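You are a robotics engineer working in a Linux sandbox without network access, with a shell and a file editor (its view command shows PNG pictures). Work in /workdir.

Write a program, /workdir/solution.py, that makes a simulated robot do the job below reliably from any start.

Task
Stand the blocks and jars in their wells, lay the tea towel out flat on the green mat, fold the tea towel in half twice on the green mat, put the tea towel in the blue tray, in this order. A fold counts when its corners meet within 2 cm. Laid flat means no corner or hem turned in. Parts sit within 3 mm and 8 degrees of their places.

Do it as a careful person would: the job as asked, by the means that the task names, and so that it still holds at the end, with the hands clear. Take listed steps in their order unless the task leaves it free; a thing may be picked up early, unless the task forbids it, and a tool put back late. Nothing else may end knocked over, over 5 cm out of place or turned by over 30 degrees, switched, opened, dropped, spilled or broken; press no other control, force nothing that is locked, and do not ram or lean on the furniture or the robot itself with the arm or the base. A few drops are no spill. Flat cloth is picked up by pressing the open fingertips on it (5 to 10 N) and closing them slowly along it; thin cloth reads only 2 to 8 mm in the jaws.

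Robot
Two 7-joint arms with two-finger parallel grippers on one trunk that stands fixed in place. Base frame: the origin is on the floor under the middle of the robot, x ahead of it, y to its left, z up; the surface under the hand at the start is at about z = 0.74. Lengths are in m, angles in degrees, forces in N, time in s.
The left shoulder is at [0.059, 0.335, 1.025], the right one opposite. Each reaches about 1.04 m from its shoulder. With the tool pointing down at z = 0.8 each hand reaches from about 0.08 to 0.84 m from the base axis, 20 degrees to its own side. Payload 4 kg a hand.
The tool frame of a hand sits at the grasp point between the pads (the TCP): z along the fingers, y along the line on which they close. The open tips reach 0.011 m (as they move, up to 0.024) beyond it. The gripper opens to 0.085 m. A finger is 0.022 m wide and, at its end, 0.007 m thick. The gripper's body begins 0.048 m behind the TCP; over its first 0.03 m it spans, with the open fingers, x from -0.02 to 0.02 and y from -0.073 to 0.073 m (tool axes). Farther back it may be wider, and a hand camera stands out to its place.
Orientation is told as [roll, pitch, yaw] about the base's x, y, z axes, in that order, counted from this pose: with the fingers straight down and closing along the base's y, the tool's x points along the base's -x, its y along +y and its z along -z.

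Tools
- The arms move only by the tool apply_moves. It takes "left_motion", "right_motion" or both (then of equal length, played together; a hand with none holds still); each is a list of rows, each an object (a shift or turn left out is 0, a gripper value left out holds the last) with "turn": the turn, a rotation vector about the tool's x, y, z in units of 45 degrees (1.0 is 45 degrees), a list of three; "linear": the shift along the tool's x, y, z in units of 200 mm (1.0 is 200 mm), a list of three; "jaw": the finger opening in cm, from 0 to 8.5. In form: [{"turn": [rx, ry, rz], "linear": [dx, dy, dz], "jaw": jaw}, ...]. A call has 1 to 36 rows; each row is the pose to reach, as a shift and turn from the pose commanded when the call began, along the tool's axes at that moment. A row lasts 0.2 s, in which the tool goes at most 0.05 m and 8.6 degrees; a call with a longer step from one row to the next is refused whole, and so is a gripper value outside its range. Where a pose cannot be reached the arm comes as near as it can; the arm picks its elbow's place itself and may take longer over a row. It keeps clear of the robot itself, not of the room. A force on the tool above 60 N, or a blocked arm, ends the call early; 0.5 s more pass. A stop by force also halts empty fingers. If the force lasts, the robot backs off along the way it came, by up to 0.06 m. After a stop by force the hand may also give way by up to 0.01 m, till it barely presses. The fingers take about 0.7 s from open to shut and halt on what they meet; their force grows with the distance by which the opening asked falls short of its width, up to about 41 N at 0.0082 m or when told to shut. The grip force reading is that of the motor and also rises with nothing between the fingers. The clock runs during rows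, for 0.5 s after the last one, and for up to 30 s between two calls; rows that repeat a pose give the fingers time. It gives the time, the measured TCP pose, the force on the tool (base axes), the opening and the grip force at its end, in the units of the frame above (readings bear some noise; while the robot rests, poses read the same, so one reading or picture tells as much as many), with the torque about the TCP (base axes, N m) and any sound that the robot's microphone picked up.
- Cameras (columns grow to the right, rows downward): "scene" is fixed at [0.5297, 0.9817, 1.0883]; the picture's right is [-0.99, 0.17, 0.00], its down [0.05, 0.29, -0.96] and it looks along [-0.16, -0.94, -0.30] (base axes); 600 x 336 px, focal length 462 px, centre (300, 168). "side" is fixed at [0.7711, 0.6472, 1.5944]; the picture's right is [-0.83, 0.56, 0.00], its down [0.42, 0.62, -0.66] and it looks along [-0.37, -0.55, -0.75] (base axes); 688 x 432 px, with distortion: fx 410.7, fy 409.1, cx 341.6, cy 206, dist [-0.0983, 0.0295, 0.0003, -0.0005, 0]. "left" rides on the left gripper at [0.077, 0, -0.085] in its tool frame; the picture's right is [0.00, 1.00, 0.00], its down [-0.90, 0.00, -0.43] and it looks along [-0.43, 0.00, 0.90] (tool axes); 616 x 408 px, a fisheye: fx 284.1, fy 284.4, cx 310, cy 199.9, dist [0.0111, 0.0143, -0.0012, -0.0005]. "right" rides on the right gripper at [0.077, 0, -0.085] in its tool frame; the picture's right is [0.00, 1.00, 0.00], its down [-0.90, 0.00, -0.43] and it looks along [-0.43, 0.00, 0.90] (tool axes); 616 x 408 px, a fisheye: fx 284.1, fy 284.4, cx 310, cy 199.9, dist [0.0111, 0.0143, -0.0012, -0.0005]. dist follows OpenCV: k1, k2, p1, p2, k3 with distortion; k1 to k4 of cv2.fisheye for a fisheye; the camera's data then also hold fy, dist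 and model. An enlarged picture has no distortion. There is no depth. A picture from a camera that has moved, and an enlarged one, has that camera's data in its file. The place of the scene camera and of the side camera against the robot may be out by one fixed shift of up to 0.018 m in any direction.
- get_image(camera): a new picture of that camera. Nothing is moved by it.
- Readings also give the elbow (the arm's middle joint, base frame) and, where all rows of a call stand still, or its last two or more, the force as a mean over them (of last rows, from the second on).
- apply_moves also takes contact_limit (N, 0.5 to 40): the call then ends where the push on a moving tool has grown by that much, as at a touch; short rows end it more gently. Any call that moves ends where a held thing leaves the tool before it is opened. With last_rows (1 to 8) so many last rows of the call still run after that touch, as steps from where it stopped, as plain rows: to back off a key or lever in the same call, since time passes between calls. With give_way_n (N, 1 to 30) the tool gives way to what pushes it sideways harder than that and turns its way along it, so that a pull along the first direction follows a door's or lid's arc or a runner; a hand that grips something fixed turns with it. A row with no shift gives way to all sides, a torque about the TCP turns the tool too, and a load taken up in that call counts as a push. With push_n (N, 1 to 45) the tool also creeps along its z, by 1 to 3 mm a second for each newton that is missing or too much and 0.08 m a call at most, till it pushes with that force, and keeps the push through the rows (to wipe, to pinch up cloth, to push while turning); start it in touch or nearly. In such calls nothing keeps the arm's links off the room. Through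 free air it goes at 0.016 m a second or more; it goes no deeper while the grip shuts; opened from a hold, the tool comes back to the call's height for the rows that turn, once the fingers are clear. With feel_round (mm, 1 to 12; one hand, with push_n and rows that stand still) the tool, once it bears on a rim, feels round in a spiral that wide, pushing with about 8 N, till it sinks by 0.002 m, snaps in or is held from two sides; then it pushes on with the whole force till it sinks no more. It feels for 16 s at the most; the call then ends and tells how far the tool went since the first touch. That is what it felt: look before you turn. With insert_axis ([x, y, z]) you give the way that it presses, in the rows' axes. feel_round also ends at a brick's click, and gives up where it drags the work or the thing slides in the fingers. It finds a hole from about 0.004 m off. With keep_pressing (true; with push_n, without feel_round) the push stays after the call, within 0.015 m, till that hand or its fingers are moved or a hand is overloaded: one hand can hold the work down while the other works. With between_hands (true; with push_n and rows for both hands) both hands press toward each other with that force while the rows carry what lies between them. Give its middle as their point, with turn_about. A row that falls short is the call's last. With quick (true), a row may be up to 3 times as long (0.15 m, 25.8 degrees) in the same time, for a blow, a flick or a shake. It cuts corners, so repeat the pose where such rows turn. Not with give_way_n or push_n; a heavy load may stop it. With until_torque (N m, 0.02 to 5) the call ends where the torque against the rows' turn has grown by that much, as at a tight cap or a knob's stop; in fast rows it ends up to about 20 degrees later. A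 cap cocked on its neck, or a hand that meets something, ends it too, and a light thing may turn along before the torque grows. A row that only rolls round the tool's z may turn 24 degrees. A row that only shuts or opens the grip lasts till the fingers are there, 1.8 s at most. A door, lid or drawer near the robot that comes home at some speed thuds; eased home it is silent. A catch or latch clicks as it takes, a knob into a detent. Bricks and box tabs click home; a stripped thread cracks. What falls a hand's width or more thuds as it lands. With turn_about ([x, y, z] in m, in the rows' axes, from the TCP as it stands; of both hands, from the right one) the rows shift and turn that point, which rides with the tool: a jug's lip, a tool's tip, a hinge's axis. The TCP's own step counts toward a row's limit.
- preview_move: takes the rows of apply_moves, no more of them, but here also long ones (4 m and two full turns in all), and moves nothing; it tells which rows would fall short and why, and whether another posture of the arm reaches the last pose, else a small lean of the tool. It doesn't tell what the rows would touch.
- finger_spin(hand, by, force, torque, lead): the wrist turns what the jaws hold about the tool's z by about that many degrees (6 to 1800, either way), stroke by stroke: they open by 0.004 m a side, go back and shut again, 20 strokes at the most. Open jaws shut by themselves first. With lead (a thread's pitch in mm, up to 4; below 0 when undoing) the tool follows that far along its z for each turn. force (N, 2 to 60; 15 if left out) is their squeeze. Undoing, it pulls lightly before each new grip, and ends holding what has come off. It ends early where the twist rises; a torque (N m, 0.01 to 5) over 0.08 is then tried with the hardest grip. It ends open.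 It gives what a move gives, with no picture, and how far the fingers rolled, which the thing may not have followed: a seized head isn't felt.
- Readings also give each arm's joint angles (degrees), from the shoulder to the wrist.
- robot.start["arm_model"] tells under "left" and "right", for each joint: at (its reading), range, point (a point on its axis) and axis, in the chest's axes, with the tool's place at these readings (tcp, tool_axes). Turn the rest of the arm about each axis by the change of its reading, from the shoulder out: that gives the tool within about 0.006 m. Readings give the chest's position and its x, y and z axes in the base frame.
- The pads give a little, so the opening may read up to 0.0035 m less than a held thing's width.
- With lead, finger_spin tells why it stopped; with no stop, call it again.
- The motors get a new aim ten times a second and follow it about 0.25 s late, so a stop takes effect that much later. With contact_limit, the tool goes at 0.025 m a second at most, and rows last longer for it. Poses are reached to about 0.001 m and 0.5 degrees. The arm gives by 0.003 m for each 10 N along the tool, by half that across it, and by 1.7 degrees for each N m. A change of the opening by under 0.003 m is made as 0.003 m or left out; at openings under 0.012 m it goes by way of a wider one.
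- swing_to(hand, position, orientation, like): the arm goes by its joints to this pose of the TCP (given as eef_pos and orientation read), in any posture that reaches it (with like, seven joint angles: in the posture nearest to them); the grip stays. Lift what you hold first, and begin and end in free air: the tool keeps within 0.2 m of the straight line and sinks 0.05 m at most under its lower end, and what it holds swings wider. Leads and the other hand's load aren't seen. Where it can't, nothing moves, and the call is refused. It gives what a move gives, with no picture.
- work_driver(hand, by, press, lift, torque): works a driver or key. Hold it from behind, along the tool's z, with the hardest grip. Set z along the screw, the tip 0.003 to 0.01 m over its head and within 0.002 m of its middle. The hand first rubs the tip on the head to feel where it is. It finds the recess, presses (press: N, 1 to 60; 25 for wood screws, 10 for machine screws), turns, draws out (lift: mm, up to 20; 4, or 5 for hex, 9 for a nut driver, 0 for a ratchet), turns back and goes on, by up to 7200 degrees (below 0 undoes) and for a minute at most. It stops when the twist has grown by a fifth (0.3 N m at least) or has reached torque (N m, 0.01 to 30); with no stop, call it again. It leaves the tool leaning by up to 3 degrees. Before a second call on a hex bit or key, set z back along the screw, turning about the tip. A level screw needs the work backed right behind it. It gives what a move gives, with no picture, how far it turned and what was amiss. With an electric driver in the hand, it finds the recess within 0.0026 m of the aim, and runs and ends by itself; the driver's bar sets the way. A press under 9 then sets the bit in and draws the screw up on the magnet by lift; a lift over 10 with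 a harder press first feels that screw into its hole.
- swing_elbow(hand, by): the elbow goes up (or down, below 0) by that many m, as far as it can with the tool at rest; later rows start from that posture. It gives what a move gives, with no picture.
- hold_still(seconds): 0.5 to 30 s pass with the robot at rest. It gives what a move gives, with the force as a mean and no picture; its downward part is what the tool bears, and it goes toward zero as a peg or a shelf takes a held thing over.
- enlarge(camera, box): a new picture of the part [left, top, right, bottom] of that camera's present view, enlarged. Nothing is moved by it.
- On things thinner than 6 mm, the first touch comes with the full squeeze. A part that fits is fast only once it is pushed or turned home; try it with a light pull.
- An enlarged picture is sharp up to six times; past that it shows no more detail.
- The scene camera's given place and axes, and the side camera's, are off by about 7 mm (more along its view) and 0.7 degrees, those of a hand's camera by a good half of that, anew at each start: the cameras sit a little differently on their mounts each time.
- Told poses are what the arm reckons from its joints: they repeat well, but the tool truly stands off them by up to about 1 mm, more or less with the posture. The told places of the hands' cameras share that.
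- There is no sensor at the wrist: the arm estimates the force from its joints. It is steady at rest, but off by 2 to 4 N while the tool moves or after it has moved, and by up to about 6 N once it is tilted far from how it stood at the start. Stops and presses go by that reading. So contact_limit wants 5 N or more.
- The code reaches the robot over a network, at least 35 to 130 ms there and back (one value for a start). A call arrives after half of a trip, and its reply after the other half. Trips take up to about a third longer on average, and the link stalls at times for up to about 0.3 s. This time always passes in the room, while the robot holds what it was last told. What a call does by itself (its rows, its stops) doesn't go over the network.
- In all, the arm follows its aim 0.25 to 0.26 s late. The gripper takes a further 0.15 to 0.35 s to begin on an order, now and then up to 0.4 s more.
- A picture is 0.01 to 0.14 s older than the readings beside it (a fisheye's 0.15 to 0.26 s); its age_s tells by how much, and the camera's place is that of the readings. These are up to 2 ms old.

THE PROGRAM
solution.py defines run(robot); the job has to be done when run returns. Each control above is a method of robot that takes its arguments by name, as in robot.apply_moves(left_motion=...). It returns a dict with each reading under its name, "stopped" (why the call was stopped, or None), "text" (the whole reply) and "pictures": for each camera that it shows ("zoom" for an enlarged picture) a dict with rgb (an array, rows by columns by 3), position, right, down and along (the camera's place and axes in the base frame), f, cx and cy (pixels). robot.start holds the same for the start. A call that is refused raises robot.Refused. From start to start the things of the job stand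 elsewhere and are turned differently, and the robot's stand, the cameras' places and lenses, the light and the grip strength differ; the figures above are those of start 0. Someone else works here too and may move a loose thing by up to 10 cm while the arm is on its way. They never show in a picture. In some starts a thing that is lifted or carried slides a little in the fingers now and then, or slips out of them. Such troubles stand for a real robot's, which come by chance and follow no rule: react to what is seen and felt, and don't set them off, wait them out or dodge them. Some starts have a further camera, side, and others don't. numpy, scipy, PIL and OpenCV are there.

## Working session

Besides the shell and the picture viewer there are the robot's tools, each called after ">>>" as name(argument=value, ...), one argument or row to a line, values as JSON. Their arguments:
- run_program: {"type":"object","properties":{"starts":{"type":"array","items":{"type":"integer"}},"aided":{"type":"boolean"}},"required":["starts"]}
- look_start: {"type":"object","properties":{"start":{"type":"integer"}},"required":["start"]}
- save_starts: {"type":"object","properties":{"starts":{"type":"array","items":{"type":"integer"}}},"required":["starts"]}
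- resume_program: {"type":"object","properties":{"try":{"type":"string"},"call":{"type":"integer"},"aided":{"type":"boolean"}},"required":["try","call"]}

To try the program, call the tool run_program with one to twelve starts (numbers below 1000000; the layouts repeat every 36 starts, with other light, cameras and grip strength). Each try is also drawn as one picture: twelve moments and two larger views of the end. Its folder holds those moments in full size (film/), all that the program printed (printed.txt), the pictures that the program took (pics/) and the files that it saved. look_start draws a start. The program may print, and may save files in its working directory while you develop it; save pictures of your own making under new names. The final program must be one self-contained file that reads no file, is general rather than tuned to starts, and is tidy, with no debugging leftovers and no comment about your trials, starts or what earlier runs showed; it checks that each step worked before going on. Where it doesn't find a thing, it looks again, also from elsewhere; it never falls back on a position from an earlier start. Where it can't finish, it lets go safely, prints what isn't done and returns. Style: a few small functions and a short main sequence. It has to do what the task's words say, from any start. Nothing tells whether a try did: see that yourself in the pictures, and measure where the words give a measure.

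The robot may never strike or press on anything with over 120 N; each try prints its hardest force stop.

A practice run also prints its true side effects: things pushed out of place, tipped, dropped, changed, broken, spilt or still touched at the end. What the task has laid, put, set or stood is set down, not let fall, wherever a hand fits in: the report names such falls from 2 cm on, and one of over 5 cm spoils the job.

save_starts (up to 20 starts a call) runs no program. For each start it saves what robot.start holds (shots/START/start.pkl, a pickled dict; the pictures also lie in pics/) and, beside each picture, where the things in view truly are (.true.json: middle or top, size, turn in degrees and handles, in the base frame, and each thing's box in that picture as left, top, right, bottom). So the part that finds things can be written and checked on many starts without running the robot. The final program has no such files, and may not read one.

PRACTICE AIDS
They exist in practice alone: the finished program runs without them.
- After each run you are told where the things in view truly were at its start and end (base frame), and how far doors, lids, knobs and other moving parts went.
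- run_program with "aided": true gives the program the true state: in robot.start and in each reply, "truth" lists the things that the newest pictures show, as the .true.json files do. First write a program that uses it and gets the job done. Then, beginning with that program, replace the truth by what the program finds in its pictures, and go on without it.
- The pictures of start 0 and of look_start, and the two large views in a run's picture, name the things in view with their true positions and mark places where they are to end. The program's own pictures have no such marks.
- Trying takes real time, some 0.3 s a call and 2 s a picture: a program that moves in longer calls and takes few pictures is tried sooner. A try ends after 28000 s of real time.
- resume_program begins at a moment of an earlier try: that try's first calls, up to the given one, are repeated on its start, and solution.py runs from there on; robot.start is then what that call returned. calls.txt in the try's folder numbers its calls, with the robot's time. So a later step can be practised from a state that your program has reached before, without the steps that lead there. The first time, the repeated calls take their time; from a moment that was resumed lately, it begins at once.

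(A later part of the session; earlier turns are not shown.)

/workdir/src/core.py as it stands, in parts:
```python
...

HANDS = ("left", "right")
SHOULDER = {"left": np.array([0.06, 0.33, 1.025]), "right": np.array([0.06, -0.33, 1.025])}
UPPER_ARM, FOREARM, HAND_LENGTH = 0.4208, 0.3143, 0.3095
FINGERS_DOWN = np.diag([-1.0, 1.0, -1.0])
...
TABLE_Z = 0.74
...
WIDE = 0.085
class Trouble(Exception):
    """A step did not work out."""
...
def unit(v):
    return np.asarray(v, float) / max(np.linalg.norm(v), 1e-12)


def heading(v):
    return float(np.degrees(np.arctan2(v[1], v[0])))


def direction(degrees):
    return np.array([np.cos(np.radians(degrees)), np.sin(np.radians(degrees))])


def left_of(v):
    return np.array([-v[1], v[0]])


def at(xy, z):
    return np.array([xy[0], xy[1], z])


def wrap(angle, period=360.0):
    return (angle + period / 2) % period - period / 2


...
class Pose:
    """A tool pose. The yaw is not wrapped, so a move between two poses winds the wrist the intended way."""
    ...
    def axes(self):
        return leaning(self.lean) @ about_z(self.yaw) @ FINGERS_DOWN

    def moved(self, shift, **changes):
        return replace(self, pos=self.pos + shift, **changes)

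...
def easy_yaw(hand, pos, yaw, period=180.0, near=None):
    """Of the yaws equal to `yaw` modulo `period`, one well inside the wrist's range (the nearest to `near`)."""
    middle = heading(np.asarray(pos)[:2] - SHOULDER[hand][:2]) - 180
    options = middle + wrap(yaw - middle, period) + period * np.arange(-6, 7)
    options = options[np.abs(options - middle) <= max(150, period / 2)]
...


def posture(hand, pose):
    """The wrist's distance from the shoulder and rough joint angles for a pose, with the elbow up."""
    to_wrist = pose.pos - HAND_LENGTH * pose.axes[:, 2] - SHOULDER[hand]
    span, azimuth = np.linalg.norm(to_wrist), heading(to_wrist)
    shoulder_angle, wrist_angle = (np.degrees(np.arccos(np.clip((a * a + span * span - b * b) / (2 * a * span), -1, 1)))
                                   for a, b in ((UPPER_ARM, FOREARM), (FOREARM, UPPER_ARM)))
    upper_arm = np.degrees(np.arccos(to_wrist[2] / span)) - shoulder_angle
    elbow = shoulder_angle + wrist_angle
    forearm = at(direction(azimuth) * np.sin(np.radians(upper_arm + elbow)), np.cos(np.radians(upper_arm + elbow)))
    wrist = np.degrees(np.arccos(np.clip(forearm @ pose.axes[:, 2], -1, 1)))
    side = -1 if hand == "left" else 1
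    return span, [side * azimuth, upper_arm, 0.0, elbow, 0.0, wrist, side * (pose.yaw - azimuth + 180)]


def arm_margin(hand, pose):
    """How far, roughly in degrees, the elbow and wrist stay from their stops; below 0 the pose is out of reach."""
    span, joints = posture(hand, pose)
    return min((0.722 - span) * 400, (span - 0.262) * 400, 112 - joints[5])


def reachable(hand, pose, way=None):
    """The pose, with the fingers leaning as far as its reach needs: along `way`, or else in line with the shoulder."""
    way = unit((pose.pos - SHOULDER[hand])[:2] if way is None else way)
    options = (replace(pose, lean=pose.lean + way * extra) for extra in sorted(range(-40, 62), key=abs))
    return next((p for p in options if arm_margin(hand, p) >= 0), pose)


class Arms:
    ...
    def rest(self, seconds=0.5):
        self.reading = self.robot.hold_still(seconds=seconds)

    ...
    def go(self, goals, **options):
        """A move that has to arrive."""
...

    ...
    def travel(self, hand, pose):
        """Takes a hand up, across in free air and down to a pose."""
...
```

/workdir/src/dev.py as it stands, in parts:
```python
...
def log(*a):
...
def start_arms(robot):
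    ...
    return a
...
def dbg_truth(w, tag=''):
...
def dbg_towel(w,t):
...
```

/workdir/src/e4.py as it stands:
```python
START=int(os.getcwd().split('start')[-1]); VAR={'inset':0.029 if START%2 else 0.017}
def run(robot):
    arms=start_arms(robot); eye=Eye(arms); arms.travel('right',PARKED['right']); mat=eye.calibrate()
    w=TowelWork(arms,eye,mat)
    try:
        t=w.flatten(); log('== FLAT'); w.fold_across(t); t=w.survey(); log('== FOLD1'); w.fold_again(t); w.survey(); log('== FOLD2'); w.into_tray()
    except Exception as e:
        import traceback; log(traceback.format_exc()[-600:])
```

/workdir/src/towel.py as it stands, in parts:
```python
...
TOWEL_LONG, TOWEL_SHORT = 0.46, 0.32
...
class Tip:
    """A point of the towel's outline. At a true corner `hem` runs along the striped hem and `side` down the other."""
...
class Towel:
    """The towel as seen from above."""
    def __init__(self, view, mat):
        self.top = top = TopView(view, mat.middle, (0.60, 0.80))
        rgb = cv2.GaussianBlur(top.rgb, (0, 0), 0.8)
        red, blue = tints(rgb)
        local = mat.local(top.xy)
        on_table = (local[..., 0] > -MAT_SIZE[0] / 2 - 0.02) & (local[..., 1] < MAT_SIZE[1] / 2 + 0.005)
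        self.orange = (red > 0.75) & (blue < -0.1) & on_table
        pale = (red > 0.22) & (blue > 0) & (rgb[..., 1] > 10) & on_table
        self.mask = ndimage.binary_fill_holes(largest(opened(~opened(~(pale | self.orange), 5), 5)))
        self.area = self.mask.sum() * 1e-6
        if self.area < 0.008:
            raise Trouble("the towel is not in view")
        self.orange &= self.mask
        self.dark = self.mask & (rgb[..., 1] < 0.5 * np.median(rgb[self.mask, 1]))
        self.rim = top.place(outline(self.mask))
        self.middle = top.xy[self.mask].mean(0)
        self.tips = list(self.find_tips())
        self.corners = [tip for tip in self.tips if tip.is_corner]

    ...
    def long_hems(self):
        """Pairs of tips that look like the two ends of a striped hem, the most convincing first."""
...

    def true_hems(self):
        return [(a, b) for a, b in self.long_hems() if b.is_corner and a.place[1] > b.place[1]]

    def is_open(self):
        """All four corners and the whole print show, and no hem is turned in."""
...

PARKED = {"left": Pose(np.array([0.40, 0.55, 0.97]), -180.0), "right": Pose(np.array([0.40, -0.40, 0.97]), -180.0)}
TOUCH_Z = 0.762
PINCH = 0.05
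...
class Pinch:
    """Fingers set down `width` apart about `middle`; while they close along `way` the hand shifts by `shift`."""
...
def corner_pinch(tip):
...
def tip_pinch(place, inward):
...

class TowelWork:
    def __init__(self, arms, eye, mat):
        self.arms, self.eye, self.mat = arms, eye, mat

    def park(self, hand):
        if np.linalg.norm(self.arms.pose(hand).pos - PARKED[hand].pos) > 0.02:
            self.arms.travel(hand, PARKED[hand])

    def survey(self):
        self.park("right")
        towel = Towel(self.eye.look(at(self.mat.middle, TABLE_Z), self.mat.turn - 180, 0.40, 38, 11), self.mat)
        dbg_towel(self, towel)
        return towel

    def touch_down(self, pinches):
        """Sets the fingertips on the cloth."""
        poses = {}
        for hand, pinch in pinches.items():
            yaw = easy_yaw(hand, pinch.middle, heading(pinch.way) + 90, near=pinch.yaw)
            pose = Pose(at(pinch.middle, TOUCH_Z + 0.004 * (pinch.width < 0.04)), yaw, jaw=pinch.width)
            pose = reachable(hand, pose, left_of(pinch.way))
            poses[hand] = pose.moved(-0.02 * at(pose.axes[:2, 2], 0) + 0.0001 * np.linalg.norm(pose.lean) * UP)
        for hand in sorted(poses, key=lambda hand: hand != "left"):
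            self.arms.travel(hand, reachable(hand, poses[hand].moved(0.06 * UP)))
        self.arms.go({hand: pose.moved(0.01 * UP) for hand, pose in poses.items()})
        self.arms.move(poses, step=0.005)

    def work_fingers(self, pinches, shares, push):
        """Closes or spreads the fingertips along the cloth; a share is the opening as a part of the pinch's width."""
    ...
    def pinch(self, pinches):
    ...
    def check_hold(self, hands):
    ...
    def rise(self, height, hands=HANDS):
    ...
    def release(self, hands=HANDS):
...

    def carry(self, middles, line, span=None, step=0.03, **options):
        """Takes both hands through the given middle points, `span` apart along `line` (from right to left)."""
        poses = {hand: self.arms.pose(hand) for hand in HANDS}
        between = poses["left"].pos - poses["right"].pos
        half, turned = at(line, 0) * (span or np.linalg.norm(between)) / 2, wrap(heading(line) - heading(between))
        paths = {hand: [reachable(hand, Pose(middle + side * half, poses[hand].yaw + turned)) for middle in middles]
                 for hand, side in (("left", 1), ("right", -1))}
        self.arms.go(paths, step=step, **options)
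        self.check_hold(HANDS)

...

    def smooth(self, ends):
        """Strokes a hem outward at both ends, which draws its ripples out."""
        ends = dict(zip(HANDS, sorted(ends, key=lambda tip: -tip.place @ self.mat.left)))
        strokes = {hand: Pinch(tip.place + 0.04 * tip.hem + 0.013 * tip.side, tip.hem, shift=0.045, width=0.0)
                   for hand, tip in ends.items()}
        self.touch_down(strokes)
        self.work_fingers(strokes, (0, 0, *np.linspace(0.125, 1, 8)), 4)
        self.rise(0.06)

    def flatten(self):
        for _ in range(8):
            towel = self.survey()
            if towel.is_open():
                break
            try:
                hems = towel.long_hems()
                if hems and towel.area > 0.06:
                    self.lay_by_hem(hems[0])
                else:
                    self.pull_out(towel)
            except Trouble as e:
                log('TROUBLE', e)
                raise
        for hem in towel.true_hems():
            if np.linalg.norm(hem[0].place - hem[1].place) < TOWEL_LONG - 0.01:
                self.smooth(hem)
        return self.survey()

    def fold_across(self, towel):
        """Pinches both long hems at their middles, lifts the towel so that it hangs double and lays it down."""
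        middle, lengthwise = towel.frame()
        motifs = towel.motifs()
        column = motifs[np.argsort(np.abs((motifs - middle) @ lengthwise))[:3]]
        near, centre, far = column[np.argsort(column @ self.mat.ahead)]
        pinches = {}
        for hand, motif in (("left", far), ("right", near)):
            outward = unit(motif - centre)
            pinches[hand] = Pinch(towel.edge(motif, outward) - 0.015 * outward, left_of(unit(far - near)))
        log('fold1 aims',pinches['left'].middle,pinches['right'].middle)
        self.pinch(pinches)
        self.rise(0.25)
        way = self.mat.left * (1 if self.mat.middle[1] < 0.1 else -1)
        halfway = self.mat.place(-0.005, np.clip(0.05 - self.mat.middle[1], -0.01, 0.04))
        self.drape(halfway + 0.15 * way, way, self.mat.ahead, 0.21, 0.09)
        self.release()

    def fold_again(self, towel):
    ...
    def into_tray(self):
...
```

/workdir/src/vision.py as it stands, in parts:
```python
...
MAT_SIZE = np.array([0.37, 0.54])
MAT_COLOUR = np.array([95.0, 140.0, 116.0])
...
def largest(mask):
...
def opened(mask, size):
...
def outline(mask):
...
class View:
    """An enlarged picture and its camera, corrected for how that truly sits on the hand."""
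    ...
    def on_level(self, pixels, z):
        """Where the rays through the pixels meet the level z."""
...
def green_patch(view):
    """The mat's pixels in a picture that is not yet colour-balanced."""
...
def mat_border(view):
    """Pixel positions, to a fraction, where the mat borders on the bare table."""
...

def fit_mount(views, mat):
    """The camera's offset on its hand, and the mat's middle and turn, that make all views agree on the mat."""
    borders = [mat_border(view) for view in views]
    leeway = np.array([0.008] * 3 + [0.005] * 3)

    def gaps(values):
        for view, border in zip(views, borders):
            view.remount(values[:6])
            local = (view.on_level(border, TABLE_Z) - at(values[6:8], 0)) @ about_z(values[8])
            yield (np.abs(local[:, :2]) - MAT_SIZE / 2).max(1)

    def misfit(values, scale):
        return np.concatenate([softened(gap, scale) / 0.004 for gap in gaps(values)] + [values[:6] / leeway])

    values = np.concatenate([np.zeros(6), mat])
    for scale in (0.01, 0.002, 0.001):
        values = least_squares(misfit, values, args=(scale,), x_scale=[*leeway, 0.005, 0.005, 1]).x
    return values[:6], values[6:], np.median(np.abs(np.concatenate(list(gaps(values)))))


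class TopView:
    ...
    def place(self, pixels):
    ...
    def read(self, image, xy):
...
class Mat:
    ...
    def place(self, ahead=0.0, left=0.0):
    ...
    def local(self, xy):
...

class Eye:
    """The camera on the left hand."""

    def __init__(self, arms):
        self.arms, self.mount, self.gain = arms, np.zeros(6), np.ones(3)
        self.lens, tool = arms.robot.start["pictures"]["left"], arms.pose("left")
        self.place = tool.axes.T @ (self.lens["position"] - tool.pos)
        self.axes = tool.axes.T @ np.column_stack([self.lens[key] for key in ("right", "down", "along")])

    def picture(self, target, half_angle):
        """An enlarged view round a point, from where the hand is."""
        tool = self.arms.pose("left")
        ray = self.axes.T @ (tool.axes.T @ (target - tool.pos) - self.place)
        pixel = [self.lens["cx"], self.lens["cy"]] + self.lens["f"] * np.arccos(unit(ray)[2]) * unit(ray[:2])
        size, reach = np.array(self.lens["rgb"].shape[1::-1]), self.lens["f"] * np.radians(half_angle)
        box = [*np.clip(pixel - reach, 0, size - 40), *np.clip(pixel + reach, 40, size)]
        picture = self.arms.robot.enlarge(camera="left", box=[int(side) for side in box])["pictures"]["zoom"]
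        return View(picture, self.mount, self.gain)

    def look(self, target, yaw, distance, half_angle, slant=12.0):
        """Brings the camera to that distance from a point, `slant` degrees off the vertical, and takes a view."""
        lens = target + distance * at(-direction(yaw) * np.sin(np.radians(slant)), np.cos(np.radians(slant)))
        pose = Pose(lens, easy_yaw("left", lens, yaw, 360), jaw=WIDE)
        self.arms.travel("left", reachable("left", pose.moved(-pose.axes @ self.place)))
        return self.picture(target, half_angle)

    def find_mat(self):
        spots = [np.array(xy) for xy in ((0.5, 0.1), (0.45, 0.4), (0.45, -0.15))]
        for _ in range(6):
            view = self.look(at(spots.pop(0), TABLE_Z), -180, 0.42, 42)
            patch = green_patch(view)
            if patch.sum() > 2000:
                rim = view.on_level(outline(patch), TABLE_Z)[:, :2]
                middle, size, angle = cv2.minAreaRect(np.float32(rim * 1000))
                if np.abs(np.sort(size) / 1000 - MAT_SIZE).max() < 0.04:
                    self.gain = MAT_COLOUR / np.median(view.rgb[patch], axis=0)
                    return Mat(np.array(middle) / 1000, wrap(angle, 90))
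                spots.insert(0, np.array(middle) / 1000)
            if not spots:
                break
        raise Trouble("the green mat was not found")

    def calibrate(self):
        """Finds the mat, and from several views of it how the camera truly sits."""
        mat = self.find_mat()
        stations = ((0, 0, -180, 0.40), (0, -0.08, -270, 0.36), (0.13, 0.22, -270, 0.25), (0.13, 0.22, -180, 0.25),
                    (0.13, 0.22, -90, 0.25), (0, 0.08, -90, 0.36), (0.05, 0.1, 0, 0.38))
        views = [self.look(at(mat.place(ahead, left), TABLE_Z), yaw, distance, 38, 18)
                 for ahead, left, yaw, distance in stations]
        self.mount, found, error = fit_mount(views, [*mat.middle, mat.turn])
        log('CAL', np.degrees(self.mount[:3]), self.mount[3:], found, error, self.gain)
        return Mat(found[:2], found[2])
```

```bash
cd /workdir && python3 - <<'E'
import re
p='src/core.py'; s=open(p).read()
s=s.replace("return min((0.722 - span) * 400, (span - 0.262) * 400, 112 - joints[5])",
"return min((0.712 - span) * 400, (span - 0.262) * 400, joints[1] - 6, 112 - joints[5])")
s=s.replace('"""How far, roughly in degrees, the elbow and wrist stay from their stops; below 0 the pose is out of reach."""',
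'"""How far, roughly in degrees, the joints stay from their awkward ends; below 0 the pose is out of easy reach."""')
s=s.replace('''    options = (replace(pose, lean=pose.lean + way * extra) for extra in sorted(range(-40, 62), key=abs))
    return next((p for p in options if arm_margin(hand, p) >= 0), pose)''',
'''    options = (replace(pose, lean=pose.lean + way * extra) for extra in sorted(range(-50, 62), key=abs))
    return max(options, key=lambda option: min(arm_margin(hand, option), 0))''')
s=s.replace('HANDS = ("left", "right")','HANDS = ("left", "right")\nSIDE = {"left": 1, "right": -1}\nOTHER = {"left": "right", "right": "left"}')
s=s.replace('''    side = -1 if hand == "left" else 1
    return span, [side * azimuth, upper_arm, 0.0, elbow, 0.0, wrist, side * (pose.yaw - azimuth + 180)]''',
'''    return span, [-SIDE[hand] * azimuth, upper_arm, 0.0, elbow, 0.0, wrist, SIDE[hand] * (azimuth - 180 - pose.yaw)]''')
open(p,'w').write(s)

p='src/vision.py'; s=open(p).read()
s=s.replace('''def fit_mount(views, mat):
    """The camera's offset on its hand, and the mat's middle and turn, that make all views agree on the mat."""
    borders = [mat_border(view) for view in views]
    leeway = np.array([0.008] * 3 + [0.005] * 3)
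''','''def fit_mount(views, mat, doubt):
    """The camera's offset on its hand, and the mat's place within `doubt`, that make all views agree on the mat."""
    borders = [mat_border(view) for view in views]
    guess = np.array([0.0] * 6 + [*mat.middle, mat.turn])
    leeway = np.array([0.008] * 3 + [0.005] * 3 + [doubt, doubt, 200 * doubt])
''')
s=s.replace('''+ [values[:6] / leeway])

    values = np.concatenate([np.zeros(6), mat])
    for scale in (0.01, 0.002, 0.001):
        values = least_squares(misfit, values, args=(scale,), x_scale=[*leeway, 0.005, 0.005, 1]).x
    return values[:6], values[6:], np.median(np.abs(np.concatenate(list(gaps(values)))))''',
'''+ [(values - guess) / leeway])

    values = guess
    for scale in (0.01, 0.002, 0.001):
        values = least_squares(misfit, values, args=(scale,), x_scale=leeway).x
    log('CAL', np.degrees(values[:3]), values[3:], np.median(np.abs(np.concatenate(list(gaps(values))))))
    return values[:6], Mat(values[6:8], values[8])''')
i=s.index('class Eye:')
s=s[:i]+'''class Eye:
    """The camera on a hand."""

    def __init__(self, arms, hand):
        self.arms, self.hand, self.mount, self.gain = arms, hand, np.zeros(6), np.ones(3)
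        self.lens, tool = arms.robot.start["pictures"][hand], arms.pose(hand)
        self.place = tool.axes.T @ (self.lens["position"] - tool.pos)
        self.axes = tool.axes.T @ np.column_stack([self.lens[key] for key in ("right", "down", "along")])

    def picture(self, target, half_angle):
        """An enlarged view round a point, from where the hand is."""
        tool = self.arms.pose(self.hand)
        ray = self.axes.T @ (tool.axes.T @ (target - tool.pos) - self.place)
        pixel = [self.lens["cx"], self.lens["cy"]] + self.lens["f"] * np.arccos(unit(ray)[2]) * unit(ray[:2])
        size, reach = np.array(self.lens["rgb"].shape[1::-1]), self.lens["f"] * np.radians(half_angle)
        box = [*np.clip(pixel - reach, 0, size - 40), *np.clip(pixel + reach, 40, size)]
        picture = self.arms.robot.enlarge(camera=self.hand, box=[int(side) for side in box])["pictures"]["zoom"]
        return View(picture, self.mount, self.gain)

    def look(self, target, yaw, distance, half_angle, slant=12.0):
        """Brings the camera to that distance from a point, `slant` degrees off the vertical, and takes a view."""
        lens = target + distance * at(-direction(yaw) * np.sin(np.radians(slant)), np.cos(np.radians(slant)))
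        pose = Pose(lens, easy_yaw(self.hand, lens, yaw, 360), jaw=WIDE)
        self.arms.travel(self.hand, reachable(self.hand, pose.moved(-pose.axes @ self.place)))
        return self.picture(target, half_angle)

    def find_mat(self, spots):
        """Looks at one spot after another till the whole mat shows, and balances the colours on it."""
        spots = [np.array(spot) for spot in spots]
        for _ in range(6):
            view = self.look(at(spots.pop(0), TABLE_Z), -180, 0.42, 42)
            patch = green_patch(view)
            if patch.sum() > 2000:
                rim = view.on_level(outline(patch), TABLE_Z)[:, :2]
                middle, size, angle = cv2.minAreaRect(np.float32(rim * 1000))
                if np.abs(np.sort(size) / 1000 - MAT_SIZE).max() < 0.04:
                    self.gain = MAT_COLOUR / np.median(view.rgb[patch], axis=0)
                    return Mat(np.array(middle) / 1000, wrap(angle, 90))
                spots.insert(0, np.array(middle) / 1000)
            if not spots:
                break
        raise Trouble("the green mat was not found")

    def calibrate(self, mat, doubt, stations):
        """Learns how the camera truly sits from views of the mat; returns the mat as they show it."""
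        views = [self.look(at(mat.place(ahead, left), TABLE_Z), yaw, distance, 38, 18)
                 for ahead, left, yaw, distance in stations]
        self.mount, mat = fit_mount(views, mat, doubt)
        return mat


PARKED = {"left": Pose(np.array([0.45, 0.55, 0.97]), -180.0), "right": Pose(np.array([0.45, -0.40, 0.97]), -180.0)}
STATIONS = {"left": ((0, 0, -180, 0.40), (0, -0.08, -270, 0.36), (0.13, 0.22, -270, 0.25), (0.13, 0.22, -180, 0.25),
                     (0.13, 0.22, -90, 0.25), (0, 0.08, -90, 0.36), (0.05, 0.1, 0, 0.38)),
            "right": ((0, -0.04, -180, 0.38), (0, -0.1, -90, 0.34))}


def park(arms, hand):
    if np.linalg.norm(arms.pose(hand).pos - PARKED[hand].pos) > 0.02:
        arms.travel(hand, PARKED[hand])


def set_up_eyes(arms):
    """Both hand cameras, calibrated on the mat, and the mat."""
    eyes = {hand: Eye(arms, hand) for hand in HANDS}
    park(arms, "right")
    mat = eyes["left"].calibrate(eyes["left"].find_mat([(0.5, 0.1), (0.45, 0.4), (0.45, -0.15)]), 0.02, STATIONS["left"])
    park(arms, "left")
    eyes["right"].find_mat([mat.middle, mat.place(0, -0.1)])
    eyes["right"].calibrate(mat, 0.00002, STATIONS["right"])
    park(arms, "right")
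    return eyes, mat
'''
open(p,'w').write(s)

p='src/towel.py'; s=open(p).read()
s=s.replace('''PARKED = {"left": Pose(np.array([0.40, 0.55, 0.97]), -180.0), "right": Pose(np.array([0.40, -0.40, 0.97]), -180.0)}
''','')
s=s.replace('''        self.mask = ndimage.binary_fill_holes(largest(''','''        tray = opened((blue > 0.27) & (red < 0.2) & (rgb[..., 2] > 40) & on_table & (local[..., 1] < -0.1), 7)
        self.tray_edge = local[tray, 1].max(initial=-1.0)
        self.mask = ndimage.binary_fill_holes(largest(''')
i=s.index('class TowelWork:'); j=s.index('    def touch_down')
s=s[:i]+'''class TowelWork:
    def __init__(self, arms, eyes, mat):
        self.arms, self.eyes, self.mat = arms, eyes, mat
        self.bed = mat

    def look(self, hand, left=0.0):
        view = self.eyes[hand].look(at(self.mat.place(0, left), TABLE_Z), self.mat.turn - 180, 0.40, 38, 11)
        towel = Towel(view, self.mat)
        dbg_towel(self, towel)
        return towel

    def survey(self):
        """Looks at the towel, and keeps the place where it is to lie clear of the tray."""
        park(self.arms, "right")
        towel = self.look("left")
        shift = np.clip(towel.tray_edge + 0.015 + TOWEL_LONG / 2, self.mat.local(self.bed.middle)[1], 0.042)
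        self.bed = Mat(self.mat.place(0, shift), self.mat.turn)
        return towel

'''+s[j:]
i=s.index('    def carry('); j=s.index('    def smooth(')
s=s[:i]+'''    def carry(self, middles, line, span=None, step=0.03):
        """Takes both hands through the middle points, on `line` (from right to left); `span` also squares them up."""
        poses = {hand: self.arms.pose(hand) for hand in HANDS}
        between = poses["left"].pos - poses["right"].pos
        half = at(line, 0) * (span or np.linalg.norm(between)) / 2
        yaws = {hand: self.mat.turn - 180 if span else pose.yaw + wrap(heading(line) - heading(between))
                for hand, pose in poses.items()}
        self.arms.go({hand: [reachable(hand, Pose(middle + SIDE[hand] * half, yaws[hand])) for middle in middles]
                      for hand in HANDS}, step=step)
        self.check_hold(HANDS)

    def drape(self, end, way, line, hang, lead, span=None):
        """Lets what hangs from both hands trail onto the table, the hands going along `way` to `end`."""
        start, top = end - way * (hang + lead), TOUCH_Z + hang + 0.03
        here = (self.arms.pose("left").pos + self.arms.pose("right").pos) / 2
        self.carry(np.linspace(at((here[:2] + 2 * start) / 3, top), at(start, top), 3), line, span)
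        self.arms.rest()
        dbg_truth(self, 'hang')
        slope = np.linspace(at(start + way * 0.09, top - 0.05), at(end - way * 0.035, TOUCH_Z + 0.028), 5)
        self.carry([*slope, at(end, TOUCH_Z + 0.007)], line, span, step=0.02)

    def hand_for(self, tip):
        """The hand that can hold a tip with its hem running toward the other hand."""
        return "left" if tip.hem @ self.mat.left < 0 else "right"

    def trail(self, hand):
        """Hangs the towel from one hand and trails it onto the mat; the other hand takes the tail."""
        side, ahead = SIDE[hand], np.clip(0.47 - self.mat.middle[0], -0.07, 0.05)
        stations = ((-0.02, 1.02), (-0.07, 1.17), (-0.11, 1.31), (-0.02, 1.24), (0.09, 1.11), (0.19, 0.98))
        self.rise(0.1, [hand])
        path = [reachable(hand, Pose(at(self.bed.place(ahead, side * left), z), self.mat.turn - 180))
                for left, z in stations]
        self.arms.go({hand: path}, step=0.035)
        self.check_hold([hand])
        towel = self.look(OTHER[hand], -side * 0.1)
        tail = towel.rim[np.argmin(side * towel.rim @ self.mat.left)]
        tips = [tip for tip in towel.corners if np.linalg.norm(tip.place - tail) < 0.03]
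        if tips and tips[0].hem @ self.mat.left * side > 0.3:
            self.pinch({OTHER[hand]: corner_pinch(tips[0])})
        else:
            nearby = towel.mask & (np.linalg.norm(towel.top.xy - tail, axis=2) < 0.06)
            self.pinch({OTHER[hand]: tip_pinch(tail, unit(towel.top.xy[nearby].mean(0) - tail))})
        self.rise(0.12, [OTHER[hand]])

    def pull_out(self, towel):
        """Gets from a heap to the flat towel: by way of the diagonal to a long hem, and by that onto the mat."""
        def body_side(tip):
            return np.sign(left_of(tip.hem) @ tip.side) * SIDE[self.hand_for(tip)]

        tip = max(towel.tips, key=lambda tip: tip.likeness + 0.15 * body_side(tip))
        hand = self.hand_for(tip)
        park(self.arms, OTHER[hand])
        self.pinch({hand: corner_pinch(tip) if tip.is_corner else tip_pinch(tip.place, unit(tip.hem + tip.side))})
        self.trail(hand)
        way = self.mat.ahead * body_side(tip)
        near_end = max(-0.16, 0.34 - self.mat.middle[0])
        end = self.bed.place(near_end + 0.36) if body_side(tip) > 0 else self.bed.place(-0.14)
        self.drape(end, way, self.mat.left, 0.27, 0.09, 0.42)
        if not tip.is_corner:
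            return self.release()
        self.release([OTHER[hand]])
        held = self.arms.pose(hand).pos[:2]
        ear = self.look(OTHER[hand], -SIDE[hand] * 0.05).ear(held, -way)
        self.pinch({OTHER[hand]: corner_pinch(ear)})
        self.lay_out(-way)

    def lay_out(self, way):
        """Lays the towel on the mat by the long hem that the hands hold, that hem leading along `way`."""
        self.rise(0.08)
        lead = min(0.09, 0.83 - self.mat.middle[0] - 0.14) if way @ self.mat.ahead < 0 else 0.04
        self.drape(self.bed.middle + way * (TOWEL_SHORT / 2 - 0.011), way, self.mat.left, 0.30, lead, 0.34)
        self.work_fingers({hand: Pinch(None, -SIDE[hand] * self.mat.left, shift=PINCH / 2) for hand in HANDS},
                          (0, 0.33, 0.66, 1), 4)
        self.rise(0.06)
        self.last_way = way

    def lay_by_hem(self, ends):
        ends = dict(zip(HANDS, sorted(ends, key=lambda tip: -tip.place @ self.mat.left)))
        between = ends["left"].place - ends["right"].place
        self.pinch({hand: corner_pinch(tip) for hand, tip in ends.items()})
        self.lay_out(self.mat.ahead * np.sign(left_of(between) @ (ends["left"].side + ends["right"].side)))

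'''+s[j:]
i=s.index('    def flatten('); j=s.index('    def fold_across(')
s=s[:i]+'''    def flatten(self):
        self.last_way = self.mat.ahead
        for _ in range(5):
            towel = self.survey()
            if towel.is_open():
                break
            hems = towel.true_hems() or towel.long_hems()[:1]
            if hems and towel.area > 0.06:
                self.lay_by_hem(min(hems, key=lambda hem: (hem[0].place + hem[1].place) @ self.last_way))
            else:
                self.pull_out(towel)
        else:
            raise Trouble("the towel does not lie flat")
        for hem in towel.true_hems():
            if np.linalg.norm(hem[0].place - hem[1].place) < TOWEL_LONG - 0.01:
                self.smooth(hem)
        return self.survey()

'''+s[j:]
s=s.replace('''    def true_hems(self):''','''    def ear(self, held, outward):
        """The corner at the other end of the long hem from a held one, on the towel laid double along its diagonal."""
        tips = [tip for tip in self.tips if 0.3 < np.linalg.norm(held - tip.place) < 0.48
                and (tip.place - held) @ outward > 0.12]
        if not tips:
            raise Trouble("the towel's next corner does not show")
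        tip = max(tips, key=lambda tip: tip.likeness + 2 * tip.hem @ unit(held - tip.place))
        hem = unit(held - tip.place)
        return tip if tip.likeness > 0.5 and tip.hem @ hem > 0.8 else Tip(
            tip.place, hem, left_of(hem) * np.sign(left_of(hem) @ -outward), 0.0)

    def true_hems(self):''')
s=s.replace('self.park("right")','park(self.arms, "right")').replace('self.eye.look','self.eyes["left"].look')
s=s.replace("halfway = self.mat.place(-0.005, np.clip(0.05 - self.mat.middle[1], -0.01, 0.04))","halfway = self.bed.place(-0.005, np.clip(0.05 - self.bed.middle[1], -0.01, 0.04))")
open(p,'w').write(s)
open('src/e4.py','w').write('''START=int(os.getcwd().split('start')[-1]); VAR={'inset':0.029 if START%2 else 0.017}
def run(robot):
    arms=start_arms(robot); eyes,mat=set_up_eyes(arms)
    w=TowelWork(arms,eyes,mat)
    try:
        t=w.flatten(); log('== FLAT'); w.fold_across(t); t=w.survey(); log('== FOLD1'); w.fold_again(t); w.survey(); log('== FOLD2'); w.into_tray()
    except Exception as e:
        import traceback; log(traceback.format_exc()[-500:])
''')
E
cat > build.sh <<'E'
cd /workdir; cat src/core.py src/vision.py $(ls src/parts.py 2>/dev/null) src/towel.py src/dev.py src/$1.py > solution.py; python3 -c "import solution" 2>&1 | grep -v "getcwd\|START\|int()" | tail -3; python3 -m pyflakes solution.py 2>/dev/null | head
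E
chmod +x build.sh; ./build.sh e4; mkdir -p /tmp/t_start0; cd /tmp/t_start0; python3 - <<'E'
import sys; sys.path.insert(0,'/workdir')
from solution import *
import time
for h,p in (('left',(0.34,0.3,1.06)),('left',(0.22,0.3,1.09)),('left',(0.3,0.3,0.9)),('left',(0.25,0.3,0.762)),('right',(0.83,0.0,1.09)),('left',(0.47,-0.09,1.31)),('right',(0.53,0.28,1.31)),('right',(0.8,-0.04,0.77)),('left',(0.4,0.12,1.05))):
    t=time.time(); q=reachable(h,Pose(np.array(p),-180.)); print(h,p,q.lean.round(0),np.round(posture(h,q)[1]),round(arm_margin(h,q),1),round(time.time()-t,3))
E
```

```text
  File "<string>", line 1, in <module>
    import solution
  File "/workdir/solution.py", line 873, in <module>
left (0.34, 0.3, 1.06) [-13.   1.] [ 6.  7.  0. 99.  0. 88. -6.] 0.5 0.013
left (0.22, 0.3, 1.09) [-35.   7.] [ 11.   7.   0. 103.   0. 107. -11.] 0.5 0.007
left (0.3, 0.3, 0.9) [-3.  0.] [  7.   7.   0. 132.   0.  45.  -7.] 0.6 0.007
left (0.25, 0.3, 0.762) [-13.   2.] [  9.  33.   0. 141.   0.  19.  -9.] 1.1 0.007
right (0.83, 0.0, 1.09) [36. 15.] [ 23.  52.   0.  29.   0.  60. -23.] 0.1 0.007
left (0.47, -0.09, 1.31) [ 20. -20.] [ 46.  26.   0.  29.   0.  97. -46.] 0.1 0.007
right (0.53, 0.28, 1.31) [32. 41.] [ 52.  35.   0.  31.   0.  62. -52.] 1.1 0.007
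right (0.8, -0.04, 0.77) [15.  6.] [ 21.  74.   0.  30.   0.  60. -21.] 0.5 0.007
left (0.4, 0.12, 1.05) [0. 0.] [ 32.  13.   0.  91.   0.  76. -32.] 7.0 0.007
```

>>> run_program(
  starts=[0,1,2,4,21,22,28,32],
  aided=true,
)

```text
start 0: the program ran to its end; ended at 127 s after 55 calls; force stops 0; side effects: tea towel is still touched; picture: runs/018_start0/film.png
truly, at the start (base frame, m): round printing block middle [0.477, 0.361, 0.769], turned 76.0 degrees; square printing block middle [0.401, 0.518, 0.769], turned 77.0 degrees; oblong printing block middle [0.473, 0.445, 0.769], turned -82.0 degrees; three-sided printing block middle [0.382, 0.391, 0.769], turned -40.0 degrees; six-sided printing block middle [0.463, 0.507, 0.769], turned -78.0 degrees; ink jar middle [0.418, 0.445, 0.77], turned -90.0 degrees; ink jar middle [0.371, 0.456, 0.77], turned -80.0 degrees; tea towel middle [0.538, 0.082, 0.761], its own corners [[0.566, -0.049, 0.741], [0.603, 0.098, 0.741], [0.464, 0.17, 0.741], [0.493, 0.039, 0.741]], 24% lying open; green mat top [0.503, 0.07, 0.74], turned -90.0 degrees; linen tray top [0.437, -0.334, 0.744], turned -88.0 degrees; printing set board middle [0.513, 0.445, 0.748], turned -90.0 degrees; printing block holder middle [0.598, 0.445, 0.758], turned -90.0 degrees
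truly, at the end (base frame, m): round printing block middle [0.477, 0.361, 0.769], turned 76.0 degrees; square printing block middle [0.401, 0.518, 0.769], turned 77.0 degrees; oblong printing block middle [0.473, 0.445, 0.769], turned -82.0 degrees; three-sided printing block middle [0.382, 0.391, 0.769], turned -40.0 degrees; six-sided printing block middle [0.463, 0.507, 0.769], turned -78.0 degrees; ink jar middle [0.418, 0.445, 0.77], turned -90.0 degrees; ink jar middle [0.371, 0.456, 0.77], turned -80.0 degrees; tea towel middle [0.67, 0.133, 0.747], its own corners [[0.672, -0.127, 0.747], [0.509, 0.249, 0.741], [0.699, 0.302, 0.746], [0.638, 0.004, 0.746]], 48% lying open; green mat top [0.503, 0.07, 0.74], turned -90.0 degrees; linen tray top [0.437, -0.334, 0.744], turned -88.0 degrees; printing block holder middle [0.598, 0.445, 0.758], turned -90.0 degrees; printing set board middle [0.513, 0.445, 0.748], turned -90.0 degrees

start 1: the program ran to its end; ended at 127 s after 55 calls; force stops 0; side effects: tea towel is still touched; picture: runs/018_start1/film.png
truly, at the start (base frame, m): round printing block middle [0.368, 0.435, 0.769], turned -90.0 degrees; square printing block middle [0.224, 0.579, 0.764], turned 111.0 degrees; oblong printing block middle [0.315, 0.454, 0.769], turned -106.0 degrees; three-sided printing block middle [0.251, 0.422, 0.769], turned 173.0 degrees; six-sided printing block middle [0.335, 0.606, 0.764], turned -56.0 degrees; ink jar middle [0.349, 0.543, 0.77], turned -133.0 degrees; ink jar middle [0.272, 0.51, 0.77], turned 5.0 degrees; tea towel middle [0.428, 0.127, 0.759], its own corners [[0.486, -0.002, 0.741], [0.491, 0.15, 0.742], [0.338, 0.188, 0.741], [0.368, 0.06, 0.745]], 25% lying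 open; green mat top [0.403, 0.12, 0.74], turned -90.0 degrees; linen tray top [0.331, -0.222, 0.744], turned -93.0 degrees; printing block holder middle [0.498, 0.495, 0.758], turned -90.0 degrees; printing set board middle [0.413, 0.495, 0.748], turned -90.0 degrees; blue tray middle [0.331, -0.222, 0.755], turned -93.0 degrees
truly, at the end (base frame, m): round printing block middle [0.368, 0.435, 0.769], turned -90.0 degrees; square printing block middle [0.224, 0.579, 0.764], turned 111.0 degrees; oblong printing block middle [0.315, 0.454, 0.769], turned -106.0 degrees; three-sided printing block middle [0.251, 0.422, 0.769], turned 173.0 degrees; six-sided printing block middle [0.335, 0.606, 0.764], turned -56.0 degrees; ink jar middle [0.349, 0.543, 0.77], turned -133.0 degrees; ink jar middle [0.272, 0.51, 0.77], turned 5.0 degrees; tea towel middle [0.656, 0.206, 0.744], its own corners [[0.689, -0.051, 0.756], [0.467, 0.291, 0.741], [0.659, 0.377, 0.746], [0.541, 0.147, 0.743]], 53% lying open; green mat top [0.403, 0.12, 0.74], turned -90.0 degrees; linen tray top [0.331, -0.222, 0.744], turned -93.0 degrees; printing block holder middle [0.498, 0.495, 0.758], turned -90.0 degrees; printing set board middle [0.413, 0.495, 0.748], turned -90.0 degrees; blue tray middle [0.331, -0.222, 0.755], turned -93.0 degrees

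start 2: the program ran to its end; ended at 289 s after 135 calls; force stops 0; side effects: none; picture: runs/018_start2/film.png
truly, at the start (base frame, m): round printing block middle [0.525, 0.304, 0.769], turned 104.0 degrees; square printing block middle [0.399, 0.502, 0.766], turned -121.0 degrees; oblong printing block middle [0.523, 0.395, 0.769], turned -82.0 degrees; three-sided printing block middle [0.452, 0.338, 0.769], turned 39.0 degrees; six-sided printing block middle [0.492, 0.505, 0.765], turned -72.0 degrees; ink jar middle [0.546, 0.44, 0.77], turned -177.0 degrees; ink jar middle [0.415, 0.395, 0.77], turned -90.0 degrees; tea towel middle [0.536, 0.034, 0.762], its own corners [[0.577, -0.088, 0.741], [0.58, 0.077, 0.741], [0.445, 0.108, 0.741], [0.5, -0.067, 0.741]], 23% lying open; green mat top [0.553, 0.02, 0.74], turned -90.0 degrees; linen tray top [0.486, -0.36, 0.744], turned -94.0 degrees; printing set board middle [0.563, 0.395, 0.748], turned -90.0 degrees; printing block holder middle [0.648, 0.395, 0.758], turned -90.0 degrees; blue tray middle [0.486, -0.36, 0.755], turned -94.0 degrees
truly, at the end (base frame, m): round printing block middle [0.525, 0.304, 0.769], turned 104.0 degrees; square printing block middle [0.399, 0.502, 0.766], turned -121.0 degrees; oblong printing block middle [0.523, 0.395, 0.769], turned -82.0 degrees; three-sided printing block middle [0.452, 0.338, 0.769], turned 39.0 degrees; six-sided printing block middle [0.492, 0.505, 0.765], turned -72.0 degrees; ink jar middle [0.546, 0.44, 0.77], turned -177.0 degrees; ink jar middle [0.415, 0.395, 0.77], turned -90.0 degrees; tea towel middle [0.469, 0.044, 0.746], its own corners [[0.426, -0.206, 0.741], [0.496, 0.17, 0.744], [0.537, 0.26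, 0.77], [0.601, -0.135, 0.753]], 57% lying open; green mat top [0.553, 0.02, 0.74], turned -90.0 degrees; linen tray top [0.486, -0.36, 0.744], turned -94.0 degrees; blue tray middle [0.486, -0.36, 0.755], turned -94.0 degrees; printing set board middle [0.563, 0.395, 0.748], turned -90.0 degrees; printing block holder middle [0.648, 0.395, 0.758], turned -90.0 degrees

start 4: the program ran to its end; ended at 122 s after 51 calls; force stops 0; side effects: tea towel is still touched; picture: runs/018_start4/film.png
truly, at the start (base frame, m): round printing block middle [0.394, 0.331, 0.769], turned -90.0 degrees; square printing block middle [0.242, 0.48, 0.769], turned -112.0 degrees; oblong printing block middle [0.373, 0.395, 0.769], turned -82.0 degrees; three-sided printing block middle [0.273, 0.334, 0.769], turned -85.0 degrees; six-sided printing block middle [0.386, 0.456, 0.769], turned -8.0 degrees; ink jar middle [0.348, 0.268, 0.752], turned -177.0 degrees; ink jar middle [0.324, 0.442, 0.77], turned 127.0 degrees; tea towel middle [0.469, 0.083, 0.76], its own corners [[0.474, -0.05, 0.741], [0.528, 0.093, 0.742], [0.4, 0.171, 0.741], [0.475, 0.005, 0.781]], 23% lying open; green mat top [0.403, 0.02, 0.74], turned -90.0 degrees; linen tray top [0.345, -0.342, 0.744], turned -94.0 degrees; printing block holder middle [0.498, 0.395, 0.758], turned -90.0 degrees; printing set board middle [0.413, 0.395, 0.748], turned -90.0 degrees
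truly, at the end (base frame, m): round printing block middle [0.394, 0.331, 0.769], turned -90.0 degrees; square printing block middle [0.242, 0.48, 0.769], turned -112.0 degrees; oblong printing block middle [0.373, 0.395, 0.769], turned -82.0 degrees; three-sided printing block middle [0.273, 0.334, 0.769], turned -85.0 degrees; six-sided printing block middle [0.386, 0.456, 0.769], turned -8.0 degrees; ink jar middle [0.348, 0.268, 0.752], turned -177.0 degrees; ink jar middle [0.324, 0.442, 0.77], turned 127.0 degrees; tea towel middle [0.677, 0.075, 0.745], its own corners [[0.645, -0.148, 0.763], [0.543, 0.119, 0.741], [0.657, 0.274, 0.75], [0.534, 0.02, 0.741]], 49% lying open; green mat top [0.403, 0.02, 0.74], turned -90.0 degrees; linen tray top [0.345, -0.342, 0.744], turned -94.0 degrees; printing block holder middle [0.498, 0.395, 0.758], turned -90.0 degrees; printing set board middle [0.413, 0.395, 0.748], turned -90.0 degrees; blue tray middle [0.345, -0.342, 0.755], turned -94.0 degrees

start 21: the program ran to its end; ended at 88 s after 36 calls; force stops 0; side effects: none; picture: runs/018_start21/film.png
truly, at the start (base frame, m): round printing block middle [0.568, 0.485, 0.769], turned -90.0 degrees; square printing block middle [0.512, 0.585, 0.769], turned 87.0 degrees; oblong printing block middle [0.573, 0.545, 0.769], turned -82.0 degrees; three-sided printing block middle [0.461, 0.44, 0.767], turned -54.0 degrees; six-sided printing block middle [0.575, 0.593, 0.769], turned 27.0 degrees; ink jar middle [0.495, 0.661, 0.752], turned -2.0 degrees; ink jar middle [0.45, 0.551, 0.77], turned 56.0 degrees; tea towel middle [0.679, 0.187, 0.76], its own corners [[0.734, 0.057, 0.741], [0.743, 0.19, 0.742], [0.584, 0.252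, 0.741], [0.664, 0.104, 0.785]], 23% lying open; green mat top [0.603, 0.17, 0.74], turned -90.0 degrees; linen tray top [0.533, -0.201, 0.744], turned -90.0 degrees; printing set board middle [0.613, 0.545, 0.748], turned -90.0 degrees; printing block holder middle [0.698, 0.545, 0.758], turned -90.0 degrees; blue tray middle [0.533, -0.201, 0.755], turned -90.0 degrees
truly, at the end (base frame, m): round printing block middle [0.568, 0.485, 0.769], turned -90.0 degrees; square printing block middle [0.512, 0.585, 0.769], turned 87.0 degrees; oblong printing block middle [0.573, 0.545, 0.769], turned -82.0 degrees; three-sided printing block middle [0.461, 0.44, 0.767], turned -54.0 degrees; six-sided printing block middle [0.575, 0.593, 0.769], turned 27.0 degrees; ink jar middle [0.495, 0.661, 0.752], turned -2.0 degrees; ink jar middle [0.45, 0.551, 0.77], turned 56.0 degrees; tea towel middle [0.673, 0.185, 0.759], its own corners [[0.735, 0.057, 0.741], [0.743, 0.19, 0.742], [0.56, 0.236, 0.741], [0.665, 0.108, 0.785]], 25% lying open; green mat top [0.603, 0.17, 0.74], turned -90.0 degrees; linen tray top [0.533, -0.201, 0.744], turned -90.0 degrees; blue tray middle [0.533, -0.201, 0.755], turned -90.0 degrees; printing set board middle [0.613, 0.545, 0.748], turned -90.0 degrees; printing block holder middle [0.698, 0.545, 0.758], turned -90.0 degrees; purple t-shirt middle [0.61, -0.73, 0.762], its own corners (two of the hem, then the upper outer ends) [[0.559, -0.753, 0.743], [0.614, -0.724, 0.742], [0.642, -0.792, 0.741], [0.566, -0.615, 0.741]], the middle of its top edge [0.655, -0.695, 0.742], 22% lying open

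start 22: the program ran to its end; ended at 120 s after 51 calls; force stops 0; side effects: tea towel is still touched; picture: runs/018_start22/film.png
truly, at the start (base frame, m): round printing block middle [0.568, 0.335, 0.769], turned -90.0 degrees; square printing block middle [0.516, 0.38, 0.769], turned -60.0 degrees; oblong printing block middle [0.573, 0.395, 0.769], turned -82.0 degrees; three-sided printing block middle [0.449, 0.316, 0.769], turned 36.0 degrees; six-sided printing block middle [0.584, 0.504, 0.765], turned -136.0 degrees; ink jar middle [0.572, 0.436, 0.77], turned 118.0 degrees; ink jar middle [0.465, 0.395, 0.77], turned -90.0 degrees; tea towel middle [0.67, 0.123, 0.76], its own corners [[0.652, -0.009, 0.741], [0.728, 0.104, 0.742], [0.623, 0.228, 0.741], [0.599, 0.097, 0.741]], 24% lying open; green mat top [0.603, 0.02, 0.74], turned -90.0 degrees; linen tray top [0.535, -0.434, 0.744], turned -86.0 degrees; printing set board middle [0.613, 0.395, 0.748], turned -90.0 degrees; printing block holder middle [0.698, 0.395, 0.758], turned -90.0 degrees
truly, at the end (base frame, m): round printing block middle [0.568, 0.335, 0.769], turned -90.0 degrees; square printing block middle [0.516, 0.38, 0.769], turned -60.0 degrees; oblong printing block middle [0.573, 0.395, 0.769], turned -82.0 degrees; three-sided printing block middle [0.449, 0.316, 0.769], turned 36.0 degrees; six-sided printing block middle [0.584, 0.504, 0.765], turned -136.0 degrees; ink jar middle [0.572, 0.436, 0.77], turned 118.0 degrees; ink jar middle [0.465, 0.395, 0.77], turned -90.0 degrees; tea towel middle [0.788, 0.052, 0.747], its own corners [[0.885, -0.149, 0.745], [0.618, 0.159, 0.741], [0.819, 0.248, 0.748], [0.702, -0.049, 0.751]], 44%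 lying open; green mat top [0.603, 0.02, 0.74], turned -90.0 degrees; linen tray top [0.535, -0.434, 0.744], turned -86.0 degrees; printing block holder middle [0.698, 0.395, 0.758], turned -90.0 degrees; printing set board middle [0.613, 0.395, 0.748], turned -90.0 degrees; blue tray middle [0.535, -0.434, 0.755], turned -86.0 degrees

start 28: the program ran to its end; ended at 129 s after 55 calls; force stops 0; side effects: tea towel is still touched; picture: runs/018_start28/film.png
truly, at the start (base frame, m): round printing block middle [0.418, 0.485, 0.769], turned -90.0 degrees; square printing block middle [0.301, 0.609, 0.769], turned 155.0 degrees; oblong printing block middle [0.431, 0.548, 0.769], turned 89.0 degrees; three-sided printing block middle [0.321, 0.466, 0.769], turned 91.0 degrees; six-sided printing block middle [0.408, 0.629, 0.769], turned -175.0 degrees; ink jar middle [0.353, 0.602, 0.77], turned 68.0 degrees; ink jar middle [0.291, 0.552, 0.77], turned 122.0 degrees; tea towel middle [0.419, 0.153, 0.76], its own corners [[0.466, 0.029, 0.741], [0.491, 0.16, 0.742], [0.324, 0.23, 0.741], [0.374, 0.06, 0.741]], 23% lying open; green mat top [0.453, 0.17, 0.74], turned -90.0 degrees; linen tray top [0.397, -0.276, 0.744], turned -93.0 degrees; blue tray middle [0.397, -0.276, 0.755], turned -93.0 degrees; printing set board middle [0.463, 0.545, 0.748], turned -90.0 degrees
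truly, at the end (base frame, m): round printing block middle [0.418, 0.485, 0.769], turned -90.0 degrees; square printing block middle [0.301, 0.609, 0.769], turned 155.0 degrees; oblong printing block middle [0.431, 0.548, 0.769], turned 89.0 degrees; three-sided printing block middle [0.321, 0.466, 0.769], turned 91.0 degrees; six-sided printing block middle [0.408, 0.629, 0.769], turned -175.0 degrees; ink jar middle [0.353, 0.602, 0.77], turned 68.0 degrees; ink jar middle [0.291, 0.552, 0.77], turned 122.0 degrees; tea towel middle [0.685, 0.209, 0.745], its own corners [[0.698, -0.02, 0.741], [0.527, 0.269, 0.741], [0.722, 0.386, 0.742], [0.556, 0.166, 0.741]], 42% lying open; green mat top [0.453, 0.17, 0.74], turned -90.0 degrees; linen tray top [0.397, -0.276, 0.744], turned -93.0 degrees; printing block holder middle [0.548, 0.545, 0.758], turned -90.0 degrees; printing set board middle [0.463, 0.545, 0.748], turned -90.0 degrees

start 32: the program ran to its end; ended at 99 s after 42 calls; force stops 0; side effects: tea towel is still touched; picture: runs/018_start32/film.png
truly, at the start (base frame, m): round printing block middle [0.468, 0.435, 0.769], turned -90.0 degrees; square printing block middle [0.341, 0.568, 0.769], turned 105.0 degrees; oblong printing block middle [0.42, 0.576, 0.769], turned -180.0 degrees; three-sided printing block middle [0.405, 0.429, 0.769], turned -28.0 degrees; six-sided printing block middle [0.463, 0.557, 0.769], turned -78.0 degrees; ink jar middle [0.45, 0.495, 0.77], turned 154.0 degrees; ink jar middle [0.316, 0.496, 0.752], turned 93.0 degrees; tea towel middle [0.513, 0.133, 0.759], its own corners [[0.535, -0.007, 0.741], [0.578, 0.121, 0.741], [0.445, 0.214, 0.741], [0.431, 0.088, 0.743]], 27%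 lying open; green mat top [0.503, 0.12, 0.74], turned -90.0 degrees; linen tray top [0.439, -0.227, 0.744], turned -87.0 degrees; printing set board middle [0.513, 0.495, 0.748], turned -90.0 degrees; printing block holder middle [0.598, 0.495, 0.758], turned -90.0 degrees; blue tray middle [0.439, -0.227, 0.755], turned -87.0 degrees
truly, at the end (base frame, m): round printing block middle [0.468, 0.435, 0.769], turned -90.0 degrees; square printing block middle [0.341, 0.568, 0.769], turned 105.0 degrees; oblong printing block middle [0.42, 0.576, 0.769], turned -180.0 degrees; three-sided printing block middle [0.405, 0.429, 0.769], turned -28.0 degrees; six-sided printing block middle [0.463, 0.557, 0.769], turned -78.0 degrees; ink jar middle [0.45, 0.495, 0.77], turned 154.0 degrees; ink jar middle [0.316, 0.496, 0.752], turned 93.0 degrees; tea towel middle [0.49, 0.327, 0.83], its own corners [[0.456, 0.285, 0.741], [0.571, 0.371, 0.742], [0.479, 0.348, 0.954], [0.428, 0.369, 0.799]], 15% lying open; green mat top [0.503, 0.12, 0.74], turned -90.0 degrees; linen tray top [0.439, -0.227, 0.744], turned -87.0 degrees; printing set board middle [0.513, 0.495, 0.748], turned -90.0 degrees; printing block holder middle [0.598, 0.495, 0.758], turned -90.0 degrees
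```

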